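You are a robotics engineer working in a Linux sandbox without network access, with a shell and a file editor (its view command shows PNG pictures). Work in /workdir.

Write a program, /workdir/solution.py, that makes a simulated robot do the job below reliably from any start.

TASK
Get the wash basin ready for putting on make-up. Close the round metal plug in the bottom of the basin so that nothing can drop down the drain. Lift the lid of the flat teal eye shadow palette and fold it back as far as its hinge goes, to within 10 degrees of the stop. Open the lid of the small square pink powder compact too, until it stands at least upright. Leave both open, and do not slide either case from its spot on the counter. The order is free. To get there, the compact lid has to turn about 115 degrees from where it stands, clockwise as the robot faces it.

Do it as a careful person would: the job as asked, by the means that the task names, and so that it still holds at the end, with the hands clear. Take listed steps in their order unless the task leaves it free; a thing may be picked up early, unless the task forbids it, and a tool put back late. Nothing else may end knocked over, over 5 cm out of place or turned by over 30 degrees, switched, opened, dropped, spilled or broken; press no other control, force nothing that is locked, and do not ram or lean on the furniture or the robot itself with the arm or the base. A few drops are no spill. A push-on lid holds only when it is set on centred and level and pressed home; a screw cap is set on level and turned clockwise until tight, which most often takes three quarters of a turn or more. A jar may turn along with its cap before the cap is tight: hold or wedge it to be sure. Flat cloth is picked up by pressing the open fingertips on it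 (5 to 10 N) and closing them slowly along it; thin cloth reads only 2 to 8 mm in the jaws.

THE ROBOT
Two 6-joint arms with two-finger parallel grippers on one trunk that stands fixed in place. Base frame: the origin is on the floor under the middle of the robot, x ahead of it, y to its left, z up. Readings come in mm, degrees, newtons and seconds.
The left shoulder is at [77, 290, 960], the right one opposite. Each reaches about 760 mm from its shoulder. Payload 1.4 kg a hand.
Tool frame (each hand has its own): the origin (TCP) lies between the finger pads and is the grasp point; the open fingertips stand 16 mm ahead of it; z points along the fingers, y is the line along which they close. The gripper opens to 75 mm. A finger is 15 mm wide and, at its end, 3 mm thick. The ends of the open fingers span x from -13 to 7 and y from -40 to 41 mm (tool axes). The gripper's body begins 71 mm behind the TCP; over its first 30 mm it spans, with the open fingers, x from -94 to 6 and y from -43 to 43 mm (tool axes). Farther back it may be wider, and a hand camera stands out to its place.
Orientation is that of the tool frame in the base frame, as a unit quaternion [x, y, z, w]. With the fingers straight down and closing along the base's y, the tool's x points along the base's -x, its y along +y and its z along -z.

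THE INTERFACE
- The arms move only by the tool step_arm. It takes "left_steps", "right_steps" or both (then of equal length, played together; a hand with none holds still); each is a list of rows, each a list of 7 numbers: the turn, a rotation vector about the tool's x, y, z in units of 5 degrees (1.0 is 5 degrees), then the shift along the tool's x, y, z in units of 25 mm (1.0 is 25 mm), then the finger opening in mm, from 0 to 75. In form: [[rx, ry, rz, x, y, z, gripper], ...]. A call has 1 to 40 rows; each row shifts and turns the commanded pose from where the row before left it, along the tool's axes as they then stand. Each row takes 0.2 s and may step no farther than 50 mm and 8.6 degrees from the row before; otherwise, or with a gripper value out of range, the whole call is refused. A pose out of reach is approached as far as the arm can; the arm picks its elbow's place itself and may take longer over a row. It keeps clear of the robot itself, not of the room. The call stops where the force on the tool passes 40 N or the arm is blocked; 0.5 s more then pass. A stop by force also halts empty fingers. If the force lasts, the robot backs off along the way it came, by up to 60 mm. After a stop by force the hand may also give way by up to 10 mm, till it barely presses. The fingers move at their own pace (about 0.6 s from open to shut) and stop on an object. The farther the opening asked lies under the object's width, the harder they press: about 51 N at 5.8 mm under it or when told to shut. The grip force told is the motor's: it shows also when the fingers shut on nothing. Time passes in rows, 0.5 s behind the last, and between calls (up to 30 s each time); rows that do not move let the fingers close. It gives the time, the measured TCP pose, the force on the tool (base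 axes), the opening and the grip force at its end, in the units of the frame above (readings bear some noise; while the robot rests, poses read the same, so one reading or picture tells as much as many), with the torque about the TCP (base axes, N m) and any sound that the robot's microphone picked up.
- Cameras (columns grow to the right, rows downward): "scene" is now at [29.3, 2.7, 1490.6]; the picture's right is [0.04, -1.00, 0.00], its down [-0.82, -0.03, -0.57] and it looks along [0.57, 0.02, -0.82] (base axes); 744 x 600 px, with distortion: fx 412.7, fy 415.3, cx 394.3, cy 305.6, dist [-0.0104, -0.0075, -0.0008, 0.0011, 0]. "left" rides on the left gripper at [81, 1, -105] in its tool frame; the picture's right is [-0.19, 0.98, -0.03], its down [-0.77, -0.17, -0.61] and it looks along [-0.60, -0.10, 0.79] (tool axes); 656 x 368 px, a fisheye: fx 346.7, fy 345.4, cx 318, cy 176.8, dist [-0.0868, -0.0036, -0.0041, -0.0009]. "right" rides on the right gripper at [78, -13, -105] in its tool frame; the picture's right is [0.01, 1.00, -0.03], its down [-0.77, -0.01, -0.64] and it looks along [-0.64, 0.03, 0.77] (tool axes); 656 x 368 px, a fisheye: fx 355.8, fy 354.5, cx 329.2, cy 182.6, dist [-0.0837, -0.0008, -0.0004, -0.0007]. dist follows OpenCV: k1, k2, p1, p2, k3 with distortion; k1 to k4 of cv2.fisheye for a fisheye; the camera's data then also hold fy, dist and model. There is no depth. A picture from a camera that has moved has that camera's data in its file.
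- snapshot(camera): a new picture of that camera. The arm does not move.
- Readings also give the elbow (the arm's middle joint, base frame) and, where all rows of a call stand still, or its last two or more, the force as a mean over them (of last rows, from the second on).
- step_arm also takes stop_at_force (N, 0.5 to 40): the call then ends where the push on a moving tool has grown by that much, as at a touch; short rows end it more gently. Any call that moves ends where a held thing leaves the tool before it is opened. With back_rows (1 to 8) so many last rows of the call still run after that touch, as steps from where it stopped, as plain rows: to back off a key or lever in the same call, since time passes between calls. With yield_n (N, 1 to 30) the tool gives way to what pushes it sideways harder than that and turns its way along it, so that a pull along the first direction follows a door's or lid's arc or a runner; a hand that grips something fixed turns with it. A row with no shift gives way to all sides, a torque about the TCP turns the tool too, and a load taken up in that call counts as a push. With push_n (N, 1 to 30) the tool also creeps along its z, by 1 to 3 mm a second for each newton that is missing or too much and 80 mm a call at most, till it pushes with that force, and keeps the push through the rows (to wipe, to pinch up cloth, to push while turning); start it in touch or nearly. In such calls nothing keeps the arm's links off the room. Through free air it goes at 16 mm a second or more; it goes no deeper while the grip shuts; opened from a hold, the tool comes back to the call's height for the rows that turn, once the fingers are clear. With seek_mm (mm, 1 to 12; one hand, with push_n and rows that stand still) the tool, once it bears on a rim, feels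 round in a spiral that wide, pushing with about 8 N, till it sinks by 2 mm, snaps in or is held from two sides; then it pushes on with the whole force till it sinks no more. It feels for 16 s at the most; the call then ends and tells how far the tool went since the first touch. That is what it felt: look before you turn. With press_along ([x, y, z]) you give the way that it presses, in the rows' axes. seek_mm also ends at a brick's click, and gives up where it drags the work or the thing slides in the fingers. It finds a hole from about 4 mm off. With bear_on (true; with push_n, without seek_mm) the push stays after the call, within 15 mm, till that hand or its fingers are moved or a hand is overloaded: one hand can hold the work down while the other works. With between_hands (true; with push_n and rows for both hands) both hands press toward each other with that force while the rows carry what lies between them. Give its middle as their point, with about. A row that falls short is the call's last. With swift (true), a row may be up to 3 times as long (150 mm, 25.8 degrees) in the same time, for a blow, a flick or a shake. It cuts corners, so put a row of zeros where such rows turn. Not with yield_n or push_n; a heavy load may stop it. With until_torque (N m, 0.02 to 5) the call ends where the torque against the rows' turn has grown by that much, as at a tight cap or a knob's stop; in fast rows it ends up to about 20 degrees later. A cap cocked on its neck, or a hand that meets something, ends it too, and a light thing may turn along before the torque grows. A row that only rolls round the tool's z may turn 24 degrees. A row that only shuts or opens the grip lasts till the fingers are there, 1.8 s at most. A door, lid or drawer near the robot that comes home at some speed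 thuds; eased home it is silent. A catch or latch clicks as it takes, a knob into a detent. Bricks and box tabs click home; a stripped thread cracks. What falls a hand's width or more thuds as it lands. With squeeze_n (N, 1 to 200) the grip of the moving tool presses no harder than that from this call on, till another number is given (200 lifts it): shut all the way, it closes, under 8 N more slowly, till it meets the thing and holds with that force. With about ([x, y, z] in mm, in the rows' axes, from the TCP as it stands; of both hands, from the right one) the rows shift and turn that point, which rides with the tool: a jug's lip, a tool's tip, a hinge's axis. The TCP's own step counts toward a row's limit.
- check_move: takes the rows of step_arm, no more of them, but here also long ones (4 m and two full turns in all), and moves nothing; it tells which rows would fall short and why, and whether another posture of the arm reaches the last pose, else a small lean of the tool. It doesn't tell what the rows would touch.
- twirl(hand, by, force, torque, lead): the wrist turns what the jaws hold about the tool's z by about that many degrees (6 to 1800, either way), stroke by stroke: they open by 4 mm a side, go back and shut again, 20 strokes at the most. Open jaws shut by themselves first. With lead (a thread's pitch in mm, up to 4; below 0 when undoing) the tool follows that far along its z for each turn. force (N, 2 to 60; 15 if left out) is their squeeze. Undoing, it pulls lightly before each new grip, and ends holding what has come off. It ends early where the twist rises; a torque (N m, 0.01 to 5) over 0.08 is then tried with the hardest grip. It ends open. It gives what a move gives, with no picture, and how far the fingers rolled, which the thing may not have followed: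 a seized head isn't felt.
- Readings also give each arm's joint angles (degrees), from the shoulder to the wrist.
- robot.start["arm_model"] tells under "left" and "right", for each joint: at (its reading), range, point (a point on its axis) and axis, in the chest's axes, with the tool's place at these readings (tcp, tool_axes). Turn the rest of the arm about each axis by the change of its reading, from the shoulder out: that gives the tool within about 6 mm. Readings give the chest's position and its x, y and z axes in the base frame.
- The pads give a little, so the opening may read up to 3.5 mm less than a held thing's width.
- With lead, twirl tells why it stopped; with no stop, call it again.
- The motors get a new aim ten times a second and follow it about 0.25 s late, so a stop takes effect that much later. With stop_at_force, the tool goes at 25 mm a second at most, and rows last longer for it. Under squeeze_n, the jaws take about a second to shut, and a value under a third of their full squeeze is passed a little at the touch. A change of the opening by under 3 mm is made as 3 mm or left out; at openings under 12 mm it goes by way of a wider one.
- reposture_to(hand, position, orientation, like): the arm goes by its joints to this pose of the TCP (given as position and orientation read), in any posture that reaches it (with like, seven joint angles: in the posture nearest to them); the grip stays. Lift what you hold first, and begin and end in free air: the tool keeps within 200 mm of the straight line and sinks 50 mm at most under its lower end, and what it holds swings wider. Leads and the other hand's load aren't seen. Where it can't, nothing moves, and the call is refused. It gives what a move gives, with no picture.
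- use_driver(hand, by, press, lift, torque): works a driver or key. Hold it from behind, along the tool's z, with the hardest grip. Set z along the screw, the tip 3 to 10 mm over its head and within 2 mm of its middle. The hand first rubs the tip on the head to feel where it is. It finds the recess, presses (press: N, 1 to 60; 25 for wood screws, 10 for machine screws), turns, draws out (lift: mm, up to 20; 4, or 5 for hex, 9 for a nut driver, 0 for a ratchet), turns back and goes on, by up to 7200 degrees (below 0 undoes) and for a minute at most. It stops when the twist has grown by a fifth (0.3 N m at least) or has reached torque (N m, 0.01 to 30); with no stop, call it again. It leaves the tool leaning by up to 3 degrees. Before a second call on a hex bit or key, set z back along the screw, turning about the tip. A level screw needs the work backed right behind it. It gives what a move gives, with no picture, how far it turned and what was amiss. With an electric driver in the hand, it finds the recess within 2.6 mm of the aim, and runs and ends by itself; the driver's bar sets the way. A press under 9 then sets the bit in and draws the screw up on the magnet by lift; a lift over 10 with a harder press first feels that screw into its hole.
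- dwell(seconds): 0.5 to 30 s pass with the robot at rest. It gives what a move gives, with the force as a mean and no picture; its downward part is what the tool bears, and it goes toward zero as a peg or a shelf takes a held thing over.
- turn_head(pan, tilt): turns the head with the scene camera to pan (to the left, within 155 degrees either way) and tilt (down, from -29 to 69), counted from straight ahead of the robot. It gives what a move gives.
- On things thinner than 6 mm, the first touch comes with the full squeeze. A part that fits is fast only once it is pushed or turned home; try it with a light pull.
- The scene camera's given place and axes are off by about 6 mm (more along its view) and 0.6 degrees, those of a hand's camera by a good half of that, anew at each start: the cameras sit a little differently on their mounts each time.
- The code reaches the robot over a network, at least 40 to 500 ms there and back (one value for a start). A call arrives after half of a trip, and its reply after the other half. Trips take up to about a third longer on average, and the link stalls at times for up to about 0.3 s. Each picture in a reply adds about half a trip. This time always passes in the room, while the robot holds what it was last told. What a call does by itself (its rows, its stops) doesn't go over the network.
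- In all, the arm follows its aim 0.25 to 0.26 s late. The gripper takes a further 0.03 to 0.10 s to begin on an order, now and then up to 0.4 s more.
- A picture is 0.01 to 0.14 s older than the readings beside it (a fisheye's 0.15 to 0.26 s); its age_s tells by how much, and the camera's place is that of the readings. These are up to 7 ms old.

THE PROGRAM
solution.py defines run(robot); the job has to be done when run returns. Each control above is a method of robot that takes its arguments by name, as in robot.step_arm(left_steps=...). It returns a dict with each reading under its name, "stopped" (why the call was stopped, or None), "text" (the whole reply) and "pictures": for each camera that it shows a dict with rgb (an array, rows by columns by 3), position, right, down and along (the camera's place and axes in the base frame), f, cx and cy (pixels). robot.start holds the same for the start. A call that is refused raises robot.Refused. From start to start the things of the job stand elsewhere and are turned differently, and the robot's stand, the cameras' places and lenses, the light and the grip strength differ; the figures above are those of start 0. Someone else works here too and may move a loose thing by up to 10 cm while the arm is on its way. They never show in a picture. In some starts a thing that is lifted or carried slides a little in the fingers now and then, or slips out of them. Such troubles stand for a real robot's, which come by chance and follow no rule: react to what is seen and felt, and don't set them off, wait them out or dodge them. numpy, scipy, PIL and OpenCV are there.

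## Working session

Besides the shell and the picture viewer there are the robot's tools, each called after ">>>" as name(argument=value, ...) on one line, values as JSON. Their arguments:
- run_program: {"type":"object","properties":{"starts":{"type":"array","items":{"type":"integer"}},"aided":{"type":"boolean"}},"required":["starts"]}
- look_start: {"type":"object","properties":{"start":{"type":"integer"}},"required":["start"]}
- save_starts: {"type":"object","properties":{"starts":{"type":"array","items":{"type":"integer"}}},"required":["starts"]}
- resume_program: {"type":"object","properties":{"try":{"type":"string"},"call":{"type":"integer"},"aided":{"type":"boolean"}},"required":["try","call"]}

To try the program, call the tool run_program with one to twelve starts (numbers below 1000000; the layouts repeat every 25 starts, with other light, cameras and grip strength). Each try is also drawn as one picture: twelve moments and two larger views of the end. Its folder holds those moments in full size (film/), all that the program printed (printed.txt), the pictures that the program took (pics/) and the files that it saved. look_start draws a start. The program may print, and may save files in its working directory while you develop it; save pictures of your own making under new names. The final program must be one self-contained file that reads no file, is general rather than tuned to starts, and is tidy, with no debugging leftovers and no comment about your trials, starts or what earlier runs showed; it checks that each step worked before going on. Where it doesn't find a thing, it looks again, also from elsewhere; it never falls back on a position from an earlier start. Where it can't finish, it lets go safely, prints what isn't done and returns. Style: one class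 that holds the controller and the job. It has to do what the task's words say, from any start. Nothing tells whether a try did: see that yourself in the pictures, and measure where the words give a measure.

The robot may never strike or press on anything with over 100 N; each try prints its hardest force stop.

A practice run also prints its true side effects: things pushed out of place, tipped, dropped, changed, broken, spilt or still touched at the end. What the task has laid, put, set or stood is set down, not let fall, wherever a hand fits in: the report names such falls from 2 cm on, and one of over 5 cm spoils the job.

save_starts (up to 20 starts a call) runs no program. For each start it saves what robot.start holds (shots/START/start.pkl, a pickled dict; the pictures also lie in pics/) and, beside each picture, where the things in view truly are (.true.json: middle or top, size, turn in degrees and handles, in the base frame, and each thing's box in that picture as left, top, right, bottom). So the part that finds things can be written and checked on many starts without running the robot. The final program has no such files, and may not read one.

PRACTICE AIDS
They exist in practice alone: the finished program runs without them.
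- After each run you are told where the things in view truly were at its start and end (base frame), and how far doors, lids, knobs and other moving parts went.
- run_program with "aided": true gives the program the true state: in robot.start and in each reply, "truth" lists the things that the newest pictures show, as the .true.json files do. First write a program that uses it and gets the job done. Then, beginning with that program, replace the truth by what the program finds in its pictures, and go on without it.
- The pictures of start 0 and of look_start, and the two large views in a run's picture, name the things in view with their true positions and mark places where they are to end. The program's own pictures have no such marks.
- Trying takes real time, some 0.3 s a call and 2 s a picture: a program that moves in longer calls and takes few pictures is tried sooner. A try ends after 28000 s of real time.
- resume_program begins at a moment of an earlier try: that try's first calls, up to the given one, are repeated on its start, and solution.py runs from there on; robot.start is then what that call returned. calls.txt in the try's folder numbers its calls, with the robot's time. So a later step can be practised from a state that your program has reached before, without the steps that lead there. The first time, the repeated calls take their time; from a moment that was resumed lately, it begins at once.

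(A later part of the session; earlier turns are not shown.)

```bash
cd /workdir && wc -l src/*.py && cat src/dbg.py && cat src/mk && cat dev/j6.py && cat dev/tr
```

```text
  133 src/a_head.py
  369 src/b_view.py
   95 src/b_ways.py
  244 src/c_robot.py
   74 src/d_job.py
   62 src/dbg.py
  252 src/e_case.py
   51 src/f_plug.py
   76 src/g_run.py
 1356 total

import pickle,time,traceback
np.set_printoptions(precision=1,suppress=True,linewidth=200)
_print=print
def print(*a,file=None):
    _print(*a,file=Dev.F) if not Dev.F.closed else _print(*a)
class Spy:
    def __init__(s,r): s.r=r;s.start=r.start;s.Refused=r.Refused;s.n=0;s.truth={};s.first={};s.note(r.start)
    def note(s,res):
        for t in res.get('truth',[]) or []:
            n=t['name']
            if n=='compact lid': n='plid' if np.linalg.norm(np.subtract(t['handles'][0],t['pivot']))>65 else 'clid'
            s.truth[n]=dict(t,n=s.n);s.first.setdefault(n,t)
    def __getattr__(s,k):
        def f(**a):
            res=getattr(s.r,k)(**a);s.n+=1;s.note(res)
            for l in res['text'].split('\n'):
                if k!='snapshot' and l.strip() and not l.startswith(('left_','right_','time_s','chest','head','stops so')) and 'allow a turn' not in l: print(s.n,'TEXT',l[:150])
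            return res
        return f
class Dev(Basin):
    F=open('track.txt','w');LOG=[];VIEWS=[];MARKS={}
    def follow(s,paths,**k):
        r=Basin.follow(s,paths,**k)
        for h in paths: s.LOG.append(dict(n=s.robot.n,t=s.state['time_s'],h=h,aim=s.aim[h],tool=s.tool(h),q=s.joints(h),lag=s.lag(h),g=s.width(h),stop=r))
        return r
    def look(s,name):
        v=Basin.look(s,name)
        s.VIEWS.append(dict(v.__dict__,rgb=v.rgb.astype(np.uint8),n=s.robot.n,truth=dict(s.robot.truth),tools={h:s.tool(h) for h in HANDS},widths={h:s.width(h) for h in HANDS}))
        return v
    def track(s,h,case,*a,**k):
        try: f=Basin.track(s,h,case,*a,**k)
        finally: s.VIEWS[-1]['guess']=vars(case)
        s.VIEWS[-1]['fit']=vars(f);T=inverse(f.frame)@(s.tool(h) if h in HANDS else case.frame@pose(-TIP));y=T[:3,1]*np.sign(T[np.argmax(np.abs(T[:3,1])),1]);t=s.robot.truth.get(f.kind[0]+'lid',{})
        print(s.robot.n,h[0],f'sup {f.support:.2f} k{f.scale:.3f} L{f.lid:.0f}',apply(T,TIP),'y',np.degrees(y).round().astype(int),h in HANDS and s.width(h),t.get('now'),file=s.F)
        return f
    def take(s,case,grip):
        T=grip.frame;print('TAKE',case.kind,grip.hand,apply(T,TIP),T[:3,2]*100,'score',round(getattr(grip,'score',0)))
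        Basin.take(s,case,grip)
    def set_down(s,h,home,stance):
        s.mark('down%d'%s.robot.n,args=(h,home,stance));k=s.held[h].kind
        r=Basin.set_down(s,h,home,stance);t=s.robot.truth[k[0]+'lid'];t0=s.robot.first[k[0]+'lid']
        e=np.subtract(t['pivot'],t0['pivot'])
        print('DOWN',k,stance,'lid %.0f true'%r,t['now'],'off',e,'yaw %.1f'%np.degrees(np.cross(t0['axis'],t['axis'])[2]));return r
    def open_in_hands(s,setting):
        s.mark('up%d'%s.robot.n,args=(setting,));print('SETTING',setting.place,setting.lid,round(setting.score));return Basin.open_in_hands(s,setting)
    def open_case(s,kind):
        s.mark(kind);return Basin.open_case(s,kind)
    def mark(s,tag,**extra):
        print('MARK',tag,s.robot.n,s.state['time_s'])
        s.MARKS[tag]=(s.state['time_s'],pickle.dumps(dict({k:v for k,v in s.__dict__.items() if k not in('robot','state','seen')},**extra)))
    def true_room(s):
        T=s.robot.truth;o=np.array(T['basin stopper']['centre'],float);v=np.array(T['tip-out tray']['axis'],float);v=unit(v*np.sign(v[1]))
        return pose(o+97*Z,np.column_stack([np.cross(v,Z),v,Z]))
    def tell(s,*names):
        print('     true',*[' '.join(f'{k} {t[k]}' for k in('centre','now','yaw','tilt') if k in t)+' |' for t in(s.robot.truth.get(n,{}) for n in names)])
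def run(robot):
    b=Dev(Spy(robot))
    if 'RESUME' in globals(): b.__dict__.update(pickle.loads(RESUME))
    try: job(b)
    except Exception: print(traceback.format_exc()[-900:])
    pickle.dump(dict(log=b.LOG,marks=b.MARKS),open('log.pkl','wb'));pickle.dump(b.VIEWS,open('views.pkl','wb'));b.F.close();print(' '*3000)
#!/bin/sh
# mk job [run mark]
cd /workdir; cat src/[a-z]_*.py src/dbg.py dev/$1.py > solution.py
[ -n "$2" ] && python - $2 $3 <<'P'
import sys,glob,pickle
d=glob.glob('/workdir/runs/%s*'%sys.argv[1])[0]
t,s=pickle.load(open(d+'/log.pkl','rb'))['marks'][sys.argv[2]]
open('/workdir/solution.py','a').write('\nRESUME=%r\nFROM=%r\n'%(s,sys.argv[2]))
print(d,'call',[l.split()[0] for l in open(d+'/calls.txt') if l.split()[0].isdigit() and abs(float(l.split()[1])-t)<.06])
P
exit 0
def job(b):
    b.work()
#!/bin/sh
# tr RUN [all]: the dev log of each start of a run
cd /workdir; for D in $(ls -d runs/$1*); do echo "== $D $(tail -1 $D/calls.txt)"; if [ -n "$2" ]; then cat $D/track.txt; else grep -v ' sup \|^MARK\|^TAKE' $D/track.txt; fi | cut -c1-200; done
```

```bash
cd /workdir && cat src/a_head.py src/b_view.py
```

```text
"""Closes the basin's plug and opens the eye shadow palette and the powder compact.

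Lengths are in mm, angles in degrees, poses are 4 x 4 matrices. A case's frame lies in the middle
of its underside: x along the hinge, y toward the tab, z up.
"""
from itertools import product
from types import SimpleNamespace

import cv2
import numpy as np
from scipy.optimize import least_squares
from scipy.spatial.transform import Rotation

X, Y, Z = np.eye(3)
ORIGIN = np.zeros(3)
HANDS = ("left", "right")
OTHER = {"left": "right", "right": "left"}
MIRROR = {"left": -1, "right": 1}
JOINT_RANGE = np.array([[-148, 173], [-88, 118], [2, 175], [-88, 88], [2, 178], [-118, 118]], float)
JOINT_STIFFNESS = np.array([80, 80, 80, 10, 10, 10.0])  # N m per radian
JOINT_PLAY = np.array([0.17, 0.75, 0.18, 0.1, 0.06, 0.15])  # half the dead band that friction makes
MOST_LEAD = np.array([1.8, 2.6, 3, 2.8, 2, 2])
PARKED = np.array([12, -32, 97, 10, 70, 0.0])
TIP, EYE = np.array([0, 0, 16.0]), np.array([85, 0, -108.0])
# Spheres (x, y, z, radius) round the gripper's body, the wrist and the camera, in the tool frame.
HAND_SPHERES = np.array([[x, y, z, 14] for x, z in ((-76, -72), (-8, -48), (-16, -76)) for y in (-46, 46)]
                        + [[-44, 0, -122, 32], [-44, 0, -166, 42], [42, 0, -112, 16], [*EYE, 22]], float)
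FINGER_SPHERES = np.array([[x, y, z, r] for x, z, r in ((-3, 2, 14), (-22, -32, 24)) for y in (-38, 38)], float)
FINGER_SHAPE = np.array([[6, 0, 16], [-5, 0, 16], [-85, 0, -71], [6, 0, -71.0]])


def unit(v):
    return np.asarray(v, float) / np.linalg.norm(v, axis=-1, keepdims=True)


def pose(position=ORIGIN, rotation=np.eye(3)):
    result = np.eye(4)
    result[:3, :3], result[:3, 3] = rotation, position
    return result


def turn(axis, degrees, about=ORIGIN):
    rotation = Rotation.from_rotvec(unit(axis) * np.radians(degrees)).as_matrix()
    return pose(about - rotation @ about, rotation)


def axes(z, x):
    """Rotation with this z axis and an x axis as near as can be to the one given."""
    z = unit(z)
    x = unit(x - z * (x @ z))
    return np.column_stack([x, np.cross(z, x), z])


def apply(frame, points):
    return np.asarray(points, float) @ frame[:3, :3].T + frame[:3, 3]


def inverse(frame):
    return pose(-frame[:3, :3].T @ frame[:3, 3], frame[:3, :3].T)


def twist(frame):
    """The rotation vector of a pose, in degrees."""
    return np.degrees(Rotation.from_matrix(frame[:3, :3]).as_rotvec())


def nudge(x, about=ORIGIN):
    """Pose that turns by the rotation vector x[3:6] about a point and shifts by x[:3]."""
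    rotation = Rotation.from_rotvec(np.radians(x[3:6])).as_matrix()
    return pose(x[:3] + about - rotation @ about, rotation)


def spin(index, radians):
    """Rotation about the x, y or z axis."""
    c, s = np.cos(radians), np.sin(radians)
    i, j = (index + 1) % 3, (index + 2) % 3
    result = np.eye(3)
    result[i, i], result[j, j], result[j, i], result[i, j] = c, c, s, -s
    return result


def from_box(points, low, high):
    return np.linalg.norm(np.maximum(0, np.maximum(np.subtract(low, points), points - high)), axis=-1)


def sphere_gap(first, second):
    return (np.linalg.norm(first[0][:, None] - second[0], axis=-1) - first[1][:, None] - second[1]).min()


WRIST_TO_TOOL = pose([166.3, 0, -44], spin(1, np.pi / 2))


def shoulder(hand):
    return np.array([60, -300 * MIRROR[hand], 960.0])


def chain(hand, joints):
    """Forward kinematics: the tool's pose, and a point on and the axis of each joint."""
    s, q = MIRROR[hand], np.radians(joints)
    links = (([0, 0, 0], 2, s, 0), ([20, 0, 0], 1, 1, 0), ([0, 0, 264], 1, 1, np.pi / 2),
             ([245, 0, 60], 1, 1, 0), ([74, 0, 0], 2, -s, np.pi / 2), ([0, 0, 0], 0, s, 0))
    point, rotation, points, directions = shoulder(hand), np.eye(3), [], []
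    for angle, (offset, index, sign, zero) in zip(q, links):
        point = point + rotation @ offset
        points.append(point)
        directions.append(sign * rotation[:, index])
        rotation = rotation @ spin(index, sign * (angle - zero))
    return pose(point, rotation) @ WRIST_TO_TOOL, np.array(points), np.array(directions)


def joints_for(hand, tool):
    """Inverse kinematics; holds NaN where the pose is out of reach."""
    s, wrist = MIRROR[hand], tool @ inverse(WRIST_TO_TOOL)
    w = wrist[:3, 3] - shoulder(hand)
    yaw = np.arctan2(w[1], w[0])
    local = spin(2, -yaw) @ wrist[:3, :3]
    pitch, swing = np.arctan2(-local[2, 0], local[0, 0]), np.arcsin(np.clip(local[1, 0], -1, 1))
    rest = (spin(1, pitch) @ spin(2, swing)).T @ local
    out, up = np.hypot(w[0], w[1]) - 20 - 74 * np.cos(pitch), w[2] + 74 * np.sin(pitch)
    upper, fore = 264, np.hypot(245, 60)
    cosine = (out ** 2 + up ** 2 - upper ** 2 - fore ** 2) / (2 * upper * fore)
    bend = np.arccos(cosine) if abs(cosine) <= 1 else np.nan
    lift = np.arctan2(out, up) - np.arctan2(fore * np.sin(bend), upper + fore * np.cos(bend))
    elbow = bend + np.arctan2(60, 245)
    return np.degrees([s * yaw, lift, elbow, pitch - lift - elbow + np.pi / 2, np.pi / 2 - s * swing,
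                       s * np.arctan2(rest[2, 1], rest[1, 1])])


def jacobian(hand, joints, point):
    """Motion of a tool point (mm per radian) and turn of the tool, for each joint."""
    tool, points, directions = chain(hand, joints)
    return np.vstack([np.cross(directions, apply(tool, point) - points).T, directions.T])


def project(view, points):
    """Pixels of points that are given in the camera's frame."""
    x, y, z = np.moveaxis(np.asarray(points, float), -1, 0)
    d = view.dist
    if view.fisheye:
        radius = np.hypot(x, y) + 1e-9
        angle = np.arctan2(radius, z)
        gain = angle * np.polyval([*d[::-1], 1], np.minimum(angle, 1.3) ** 2) / radius
        u, v = x * gain, y * gain
    else:
        a, b = x / z, y / z
        r2 = a * a + b * b
        gain = 1 + r2 * (d[0] + r2 * (d[1] + r2 * d[4]))
        u = a * gain + 2 * d[2] * a * b + d[3] * (r2 + 2 * a * a)
        v = b * gain + 2 * d[3] * a * b + d[2] * (r2 + 2 * b * b)
    return np.stack([u, v], -1) * view.matrix[[0, 1], [0, 1]] + view.matrix[:2, 2]


def rays(view, pixels):
    """Directions of pixels in the camera's frame."""
    undistort = cv2.fisheye.undistortPoints if view.fisheye else cv2.undistortPoints
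    flat = undistort(np.asarray(pixels, float).reshape(-1, 1, 2), view.matrix, view.dist)[:, 0]
    return unit(np.c_[flat, np.ones(len(flat))])


def on_level(view, pixels, height, frame=np.eye(4)):
    """Where the rays of pixels meet the plane z = height of a frame, in that frame."""
    camera = inverse(frame) @ view.camera
    directions = rays(view, pixels) @ camera[:3, :3].T
    return camera[:3, 3] + directions * ((height - camera[2, 3]) / directions[:, 2:])


def sample(image, pixels):
    pixels = np.asarray(pixels, np.float32)
    return cv2.remap(image, pixels[..., 0], pixels[..., 1], cv2.INTER_LINEAR, borderMode=cv2.BORDER_REPLICATE)


CASE_SIZE = {"palette": (130, 70), "compact": (60, 55)}
STOP = 115
BASE_TOP, HINGE_HEIGHT, LID_TOP, TAB_LENGTH = 11, 11.7, 19, 4
USUAL_COUNTER_HEIGHT, PLUG_DEPTH, FLANGE_RADIUS, CAP_RADIUS = 800, 113, 28, 17.7

# How far a case's place, turn and lid may be from where they are expected.
FAR, NEAR, ON_COUNTER = map(np.diag, ([15, 15, 15, 4, 4, 4, 5], [4, 4, 4, 1.5, 1.5, 1.5, 1.5], [12, 12, 0, 0, 0, 6, 5]))


def tint(view, kind):
    """How teal or how pink each pixel is, whatever its brightness."""
    r, g, b = np.moveaxis(np.log(cv2.GaussianBlur(view.rgb, (0, 0), 0.7) + 12), -1, 0)
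    return 1.5 * r + 0.7 * b - 2.2 * g if kind == "compact" else 0.85 * g + 0.15 * b - r


def rounded_box(width, depth, bottom, top, radius=2.5):
    angles = np.radians([0, 30, 60, 90])
    ball = np.array([[np.cos(e) * np.cos(a), np.cos(e) * np.sin(a), np.sin(e)] for e in angles[:3] for a in angles] + [Z])
    corner = np.array([width, depth, top - bottom]) / 2 + radius * (ball - 1)
    return np.vstack([corner * signs for signs in product((-1, 1), repeat=3)]) + Z * (top + bottom) / 2


def hinge(case):
    return np.array([0, -CASE_SIZE[case.kind][1] / 2, HINGE_HEIGHT]) * case.scale


def lid_swing(case, angle):
    """The lid's motion from shut, in the case's frame."""
    return turn(X, angle, hinge(case))


def case_pixels(view, case, points):
    """Pixels of points of the unscaled, shut case; those above the base ride on the lid."""
    scaled = points * case.scale
    placed = np.where(points[..., 2:] > BASE_TOP + 0.1, apply(lid_swing(case, case.lid), scaled), scaled)
    return project(view, apply(inverse(view.camera) @ case.frame, placed))


def outline(view, case, count=120):
    """Points of the case on its outline in a view, with their pixels and outward normals."""
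    spans = [(0, BASE_TOP), (HINGE_HEIGHT, LID_TOP)] if case.lid else [(0, LID_TOP)]
    parts = []
    for span in spans:
        box = rounded_box(*CASE_SIZE[case.kind], *span)
        placed = apply(lid_swing(case, case.lid * (span[0] > 0)), box * case.scale)
        seen = apply(inverse(view.camera) @ case.frame, placed)
        seen = seen @ axes(seen.mean(0), X)
        flat = (1000 * seen[:, :2] / seen[:, 2:]).astype(np.float32)
        ring = cv2.convexHull(flat, returnPoints=False)[:, 0]
        ring = np.r_[ring, ring[0]]
        length = np.r_[0, np.cumsum(np.linalg.norm(np.diff(flat[ring], axis=0), axis=1))]
        stations = np.linspace(0, length[-1], count, endpoint=False)
        k = np.searchsorted(length, stations, "right") - 1
        edge = box[ring[k + 1]] - box[ring[k]]
        points = box[ring[k]] + edge * ((stations - length[k]) / np.diff(length)[k])[:, None]
        pixels = case_pixels(view, case, points)
        normals = unit(case_pixels(view, case, points + 1e-3 * edge) - pixels) @ [[0, -1], [1, 0]]
        parts.append((points, pixels, normals * np.sign(((pixels - pixels.mean(0)) * normals).sum())))
    if len(parts) == 2:
        shapes = [part[1].astype(np.float32) for part in parts[::-1]]
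        free = [np.array([cv2.pointPolygonTest(shape, tuple(p), True) < -2 for p in part[1].tolist()])
                for part, shape in zip(parts, shapes)]
        parts = [[item[keep] for item in part] for part, keep in zip(parts, free)]
    return [np.vstack(items) for items in zip(*parts)]


def varied(case, change):
    """The case shifted and turned along its own axes by change[:6], its lid by change[6]."""
    return changed(case, frame=case.frame @ nudge(change, Z * BASE_TOP), lid=np.clip(case.lid + change[6], 0, STOP + 2))


def match_case(view, case, spread, any_lid=False):
    """The case shifted, turned and opened until it covers as much of its own colour and as little else as can be."""
    def slab(outer, inner):
        ring, half = np.array([[-1, -1], [1, -1], [1, 1], [-1, 1]]), np.array(CASE_SIZE[case.kind]) / 2
        return case.scale * np.vstack([np.c_[ring * (half - rim), [z] * 4] for rim, z in ((0, outer), (0, inner), (3, inner))])

    sight, size = apply(inverse(view.camera) @ case.frame, Z * BASE_TOP), 200
    gaze = axes(sight, X)
    focal = size / 2 * np.linalg.norm(sight) / (CASE_SIZE[case.kind][0] / 2 + 75)
    pixels = project(view, np.dstack([*(np.mgrid[:size, :size][::-1] - size / 2), np.full((size, size), focal)]) @ gaze.T)
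    shade = tint(view, case.kind)
    shade -= np.median(shade)
    lit = np.clip((cv2.blur(view.rgb.max(-1), (3, 3)) - 35) / 30 + 3 * np.maximum(0, shade - 0.4), 0.05, 1)
    votes = sample(np.clip((shade - 0.22) / 0.12, -1, 1) * lit, pixels) * (np.abs(pixels / shade.shape[::-1] - 0.5) < 0.5).all(-1)
    worth = np.stack([0 * votes, votes, np.clip(votes, -0.03, 0.8)]).reshape(3, -1)  # ground, paint, mirror or powder
    slabs, to_gaze = (slab(0, BASE_TOP), slab(LID_TOP, HINGE_HEIGHT)), inverse(view.camera @ pose(ORIGIN, gaze))

    def score(trial):
        canvas = np.zeros((size, size), np.uint8)
        frames = to_gaze @ trial.frame, to_gaze @ trial.frame @ lid_swing(trial, trial.lid)
        base_first = sum(frame[:3, 2] @ apply(frames[0], hinge(case)) for frame in frames) < 0
        for index in (0, 1) if base_first else (1, 0):
            points = apply(frames[index], slabs[index])
            flat = np.int32(16 * (focal * points[:, :2] / np.maximum(points[:, 2:], 20) + size / 2))
            cv2.fillConvexPoly(canvas, cv2.convexHull(flat[:8]), 1, shift=4)
            if (points[4] - points[0]) @ points[4] < 0:
                cv2.fillConvexPoly(canvas, flat[8:], 2, shift=4)
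        covered = np.flatnonzero(canvas)
        return worth[canvas.ravel()[covered], covered].sum() / 20

    def search(start, spread):
        mean, scatter = np.zeros(7), np.eye(7)
        for _ in range(20):
            best = np.array(sorted(chance.multivariate_normal(mean, scatter, 50),
                                   key=lambda x: x @ x / 2 - score(varied(start, spread @ x)))[:10])
            mean, scatter = best.mean(0), 0.6 * scatter + 0.04 * (best - mean).T @ (best - mean)
        return varied(start, spread @ mean)

    chance = np.random.default_rng(0)
    found = search(case, spread)
    if any_lid:
        starts = [found] + [search(changed(case, lid=lid), spread) for lid in (0, 50, 100)]
        starts = [max((changed(start, lid=lid) for lid in range(0, STOP + 1, 2)), key=score) for start in starts]
        other = max((search(start, np.diag([3, 3, 3, 2, 2, 2, 3])) for start in starts), key=score)
        found = other if score(other) > 1.05 * score(found) else found
    return changed(found, lid=found.lid * (found.lid > 6))


def case_mask(view, kind, centre, radius):
    """The case-coloured patch near a pixel, and the tint that parts it from its ground."""
    shade = tint(view, kind)
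    smooth = cv2.GaussianBlur(shade, (0, 0), 2.5 if view.fisheye else 1.2)
    rows, columns = np.indices(shade.shape)
    near = np.hypot(columns - centre[0], rows - centre[1]) < radius
    if near.sum() < 500:
        return None, 0
    ground, peak = np.percentile(smooth, 50), smooth[near].max()
    if peak - ground < 0.2:
        return None, 0
    _, labels = cv2.connectedComponents((smooth > ground + min(0.55 * (peak - ground), 0.4)).astype(np.uint8))
    mask = labels == 1 + np.argmax(np.bincount(labels[near])[1:])
    return mask, ground + min(0.6 * (np.median(shade[mask]) - ground), 0.36)


def find_edges(view, shade, level, pixels, normals, reach):
    """How far along each normal the case's colour ends, and which of these edges can be trusted."""
    steps = np.arange(-reach - 4, reach + 4.1, 0.5)
    probes = pixels[:, None] + normals[:, None] * steps[:, None]
    profile = sample(shade, probes)
    gathered = np.cumsum(np.clip((profile - level) / 0.1, -0.5, 1), 1)
    best = np.argmax(gathered - np.minimum.accumulate(gathered, 1), 1)
    valid = (best >= 8) & (best < len(steps) - 9)
    window = np.clip(best, 8, len(steps) - 10)[:, None] + np.arange(-6, 10)
    tints = np.take_along_axis(profile, window, 1)
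    colours = np.take_along_axis(sample(view.rgb, probes), window[..., None], 1)
    inner, outer = tints[:, :3].mean(1), tints[:, -3:].mean(1)
    paint, ground = colours[:, 1:5].mean(1), unit(colours[:, -3:].mean(1) + 0.1)
    own = paint - ground * (paint * ground).sum(1)[:, None]
    share = np.clip((colours[:, 3:-3] * own[:, None]).sum(-1) / ((own ** 2).sum(1)[:, None] + 0.1), 0, 1)
    offsets = steps[window[:, 3]] + 0.5 * share.sum(1)
    found = pixels + normals * offsets[:, None]
    valid &= (inner - outer > 0.15) & (found > 4).all(1) & (found < np.array(shade.shape[::-1]) - 5).all(1)
    dark = colours[:, -3:].max((1, 2)) < 0.55 * colours[:, :3].max((1, 2))
    return offsets, valid & ~(dark & (reach > 5))


def fit_case(view, case, spread, reaches):
    """The case moved until its outline matches the view; support is the share that then does."""
    pixels = outline(view, case)[1]
    mask, level = case_mask(view, case.kind, pixels.mean(0), np.ptp(pixels, axis=0).max() / 2 + 12)
    shade = tint(view, case.kind)
    level = min(level, np.median(shade) + 0.24) if case.lid else level

    def moved(x):
        return varied(case, spread @ x)

    x, misses = np.zeros(7), np.array([np.inf])
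    for reach in reaches if mask is not None else ():
        points, pixels, normals = outline(view, moved(x))
        offsets, valid = find_edges(view, shade, level, pixels, normals, reach)
        points, normals, found = points[valid], normals[valid], (pixels + normals * offsets[:, None])[valid]

        def gaps(x):
            return ((case_pixels(view, moved(x), points) - found) * normals).sum(1)

        def cost(x):
            scaled = gaps(x) / max(0.7, reach / 8)
            return np.r_[np.sign(scaled) * np.sqrt(np.log1p(scaled ** 2)), x]

        x = least_squares(cost, x, max_nfev=25, xtol=1e-4, ftol=1e-4).x
        shown = ((pixels > 4) & (pixels < np.array(shade.shape[::-1]) - 5)).all(1).sum()
        misses = np.r_[np.abs(gaps(x)), np.full(max(0, max(shown, len(pixels) // 2) - len(points)), np.inf)]
    return changed(moved(x), support=np.mean(misses < 1.5), miss=np.minimum(misses, 2).mean())


def changed(thing, **news):
    return SimpleNamespace(**{**vars(thing), **news})


def pixels_of(view, points):
    return project(view, apply(inverse(view.camera), points))


def plan_view(view, image, centre, half, step):
    """An image redrawn as seen from above on the level of a point, and the place of each pixel."""
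    span = np.arange(-half, half + step / 2, step)
    places = np.stack(np.meshgrid(span, span, [0.0]), -1)[:, :, 0] + centre
    return sample(image, pixels_of(view, places)), places


def spot_case(view, kind, level):
    """Finds a shut case in the head's view on a counter of about this height, or None."""
    width, depth = CASE_SIZE[kind]
    shade, places = plan_view(view, tint(view, kind), [560, 200, level + BASE_TOP], 630, 3)
    pixels = pixels_of(view, places)
    shown = (pixels > 0).all(-1) & (pixels < view.rgb.shape[1::-1]).all(-1) & (np.abs(places[..., 0] - 560) < 320)
    core = cv2.erode(cv2.GaussianBlur(shade, (0, 0), 2.5), np.ones((7, 7)))
    around = cv2.resize(cv2.medianBlur(cv2.resize(shade, None, fx=0.1, fy=0.1, interpolation=cv2.INTER_AREA), 5), shade.shape[::-1])
    lift = np.where(shown, core - around, 0)
    if lift.max() < 0.2:
        return None
    near = np.linalg.norm(places - places.reshape(-1, 3)[lift.argmax()], axis=-1) < width
    centre = places[near & (lift > lift.max() / 2)].mean(0) - BASE_TOP * Z
    fits = [fit_case(view, SimpleNamespace(kind=kind, scale=1.0, lid=0, frame=pose(centre, spin(2, yaw))),
                     np.diag([40, 40, 40, 0, 0, 25, 0]), (12, 5, 3, 2)) for yaw in np.radians(range(0, 180, 30))]
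    best = max(fits, key=lambda fit: fit.support - 0.2 * fit.miss)
    return rescaled(view, best, (view.camera[2, 3] - level) / (view.camera[2, 3] - best.frame[2, 3])) if best.support > 0.8 else None


def rescaled(view, case, scale):
    """The case of another size that looks the same in this view."""
    eye = view.camera[:3, 3]
    return changed(case, scale=scale, frame=pose(eye + (case.frame[:3, 3] - eye) * scale / case.scale, case.frame[:3, :3]))


def tab_evidence(view, case):
    """How much the middle of the front, left, back and right edge stands out as gold."""
    r, g, b = np.moveaxis(np.log(cv2.GaussianBlur(view.rgb, (0, 0), 0.6) + 12), -1, 0)
    gold, scores = (r + g) / 2 - b, []
    for quarter in range(4):
        edge = CASE_SIZE[case.kind][1 - quarter % 2] / 2
        grid = np.stack(np.meshgrid(np.arange(-20, 20.1), edge + np.arange(-1, 7.1, 0.5), [16.0]), -1)[:, :, 0]
        patch = cv2.blur(sample(gold, case_pixels(view, case, grid @ spin(2, quarter * np.pi / 2).T)), (1, 3))
        middle = np.minimum(patch[:, 14:20].mean(1), patch[:, 21:27].mean(1))
        scores.append(max(0, (middle - np.maximum(patch[:, 2:10].mean(1), patch[:, 31:39].mean(1))).max()))
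    return np.array(scores) * ([1, 1, 1, 1] if case.kind == "compact" else [1, 0, 1, 0])


def spot_plug(view, guess, reach):
    """The middle of the grey disc in the bowl near a guessed place, and how clearly it shows."""
    logs, places = plan_view(view, np.log(view.rgb + 12), guess, reach + 44, 1.5)
    r, g, b = np.moveaxis(logs - np.median(logs, (0, 1)), -1, 0)
    grey = np.clip(b - (r + g) / 2 - 2 * np.maximum(0, np.abs(r - g) - 0.15), -0.05, 0.3)
    radius = 1.5 * np.hypot(*np.mgrid[-29:30, -29:30])
    sector = np.floor(np.arctan2(*np.mgrid[-29:30, -29:30]) / np.pi * 4) % 8

    def mean(where):
        return cv2.filter2D(grey, -1, np.float32(where / where.sum()))

    steps = np.sort([mean((radius > 10) & (radius < 24) & (sector == k)) - mean((radius > 28) & (radius < 42) & (sector == k))
                     for k in range(8)], axis=0)
    score = np.where(np.linalg.norm(places - guess, axis=-1) < reach, steps[:5].mean(0), 0)
    return places.reshape(-1, 3)[score.argmax()], score.max()


def fit_plug(view, guess, reach):
    """The middle of the drain's flange, the height of the plug's cap over it, and how clearly both rims show."""
    light, places = plan_view(view, np.log(view.rgb[..., 2] + 12), guess, reach + 40, 0.5)
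    light = cv2.GaussianBlur(light, (0, 0), 1)
    slope = cv2.Scharr(light, -1, 1, 0) + 1j * cv2.Scharr(light, -1, 0, 1)
    grain = slope ** 2 / (np.abs(slope) ** 2 + 0.2)
    offsets = np.tensordot([0.5j, 0.5], np.mgrid[-70:71, -70:71], 1)

    def rim(radius):
        ring = np.maximum(0, 1 - np.abs(np.abs(offsets) - radius) / 0.75)
        kernel = ring / ring.sum() * np.exp(2j * np.angle(offsets))
        return sum(cv2.filter2D(np.float32(part(grain)), -1, np.float32(part(kernel))) for part in (np.real, np.imag))

    eye, best = view.camera[:3, 3], (0, guess, 0)
    for scale, height in product(np.arange(0.88, 1.13, 0.02), (0, 3, 6, 9, 12, 14, 16)):
        if not height:
            flange = np.where(np.linalg.norm(places - guess, axis=-1) < reach, rim(FLANGE_RADIUS * scale), 0)
            centre = places.reshape(-1, 3)[flange.argmax()]
        gain = 1 / (1 - scale * height / (eye[2] - guess[2]))
        near = np.linalg.norm((places - eye - gain * (centre - eye))[..., :2], axis=-1) < 1
        score = flange.max() + rim(CAP_RADIUS * scale * gain)[near].max(initial=0)
        best = max(best, (score, eye + (centre - eye) / scale, height), key=lambda item: item[0])
    return SimpleNamespace(clearness=best[0], centre=best[1], height=best[2])


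def edge_heading(view, centre):
    """The direction, up to quarter turns, of the level edges round a point, in radians."""
    light, places = plan_view(view, np.log(view.rgb.mean(-1) + 12), centre, 380, 2.5)
    light = cv2.GaussianBlur(light, (0, 0), 1.2)
    slope = cv2.Scharr(light, -1, 1, 0) + 1j * cv2.Scharr(light, -1, 0, 1)
    keep = (places[..., 0] > 290) & (np.linalg.norm(places - centre, axis=-1) < 380) & (np.abs(slope) > 0.5)
    slope, flat = slope[keep], (places[keep] - centre) @ [1, 1j, 0]
    headings, scores = np.radians(np.arange(0, 180, 0.5)), []
    for heading in headings:
        along = np.abs(np.sin(np.angle(slope) - heading)) < 0.12
        lines = np.bincount(((flat[along] * np.exp(-1j * heading)).real / 5 + 80).astype(int))
        scores.append((lines ** 2.0).sum())
    return headings[np.argmax(np.sqrt(scores[:180]) + np.sqrt(scores[180:]))]


def fingertip_pixel(light, guess):
    """The topmost point of the dark finger near a pixel."""
    zoom, corner = 4, guess - 22
    grid = np.stack(np.meshgrid(np.arange(44 * zoom), np.arange(56 * zoom)), -1) / zoom + corner
    patch = sample(cv2.GaussianBlur(light, (0, 0), 0.6), grid)
    dark, bright = np.percentile(patch, 4), np.median(patch[:25 * zoom])
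    for _ in range(2):
        _, labels, stats, _ = cv2.connectedComponentsWithStats((patch <= (dark + bright) / 2).astype(np.uint8))
        finger = labels == 1 + np.argmax(stats[1:, cv2.CC_STAT_AREA])
        top = np.argmax(finger.sum(1) >= 2 * zoom)
        column = np.average(np.arange(44 * zoom), weights=finger[top:top + 3 * zoom].sum(0) + 1e-9)
        bright = np.median(patch[max(0, top - 5 * zoom):max(1, top - 2 * zoom), max(0, int(column) - 4 * zoom):int(column) + 4 * zoom])
        bright = max(bright, dark + 1)
    return corner + np.array([column, top]) / zoom


def fit_mount(view, light, mount):
    """The camera's pose on the hand, corrected by where the open fingertips show."""
    tips = np.array([[5.5, -39.6, 16], [5.5, 39.6, 16]])
    seen = np.array([fingertip_pixel(light, guess) for guess in project(view, apply(inverse(mount), tips))])

    def moved(x):
        return nudge(x * np.repeat([2.5, 0.3], 3), mount[:3, 3]) @ mount

    def cost(x):
        return np.r_[(project(view, apply(inverse(moved(x)), tips)) - seen).ravel() / 0.4, x]

    return moved(least_squares(cost, np.zeros(6)).x)


def astride(point, lean, side, up=1, across=Y):
    """Tool pose with the jaws across a level axis and the deepest corner of the fingertips at a point's height."""
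    along = np.cross(across, Z)
    rotation = axes(np.sin(np.radians(lean)) * along - up * np.cos(np.radians(lean)) * Z, side * along)
    return pose(point - rotation @ TIP + up * 5.5 * abs(rotation[2, 0]) * Z, rotation)
```

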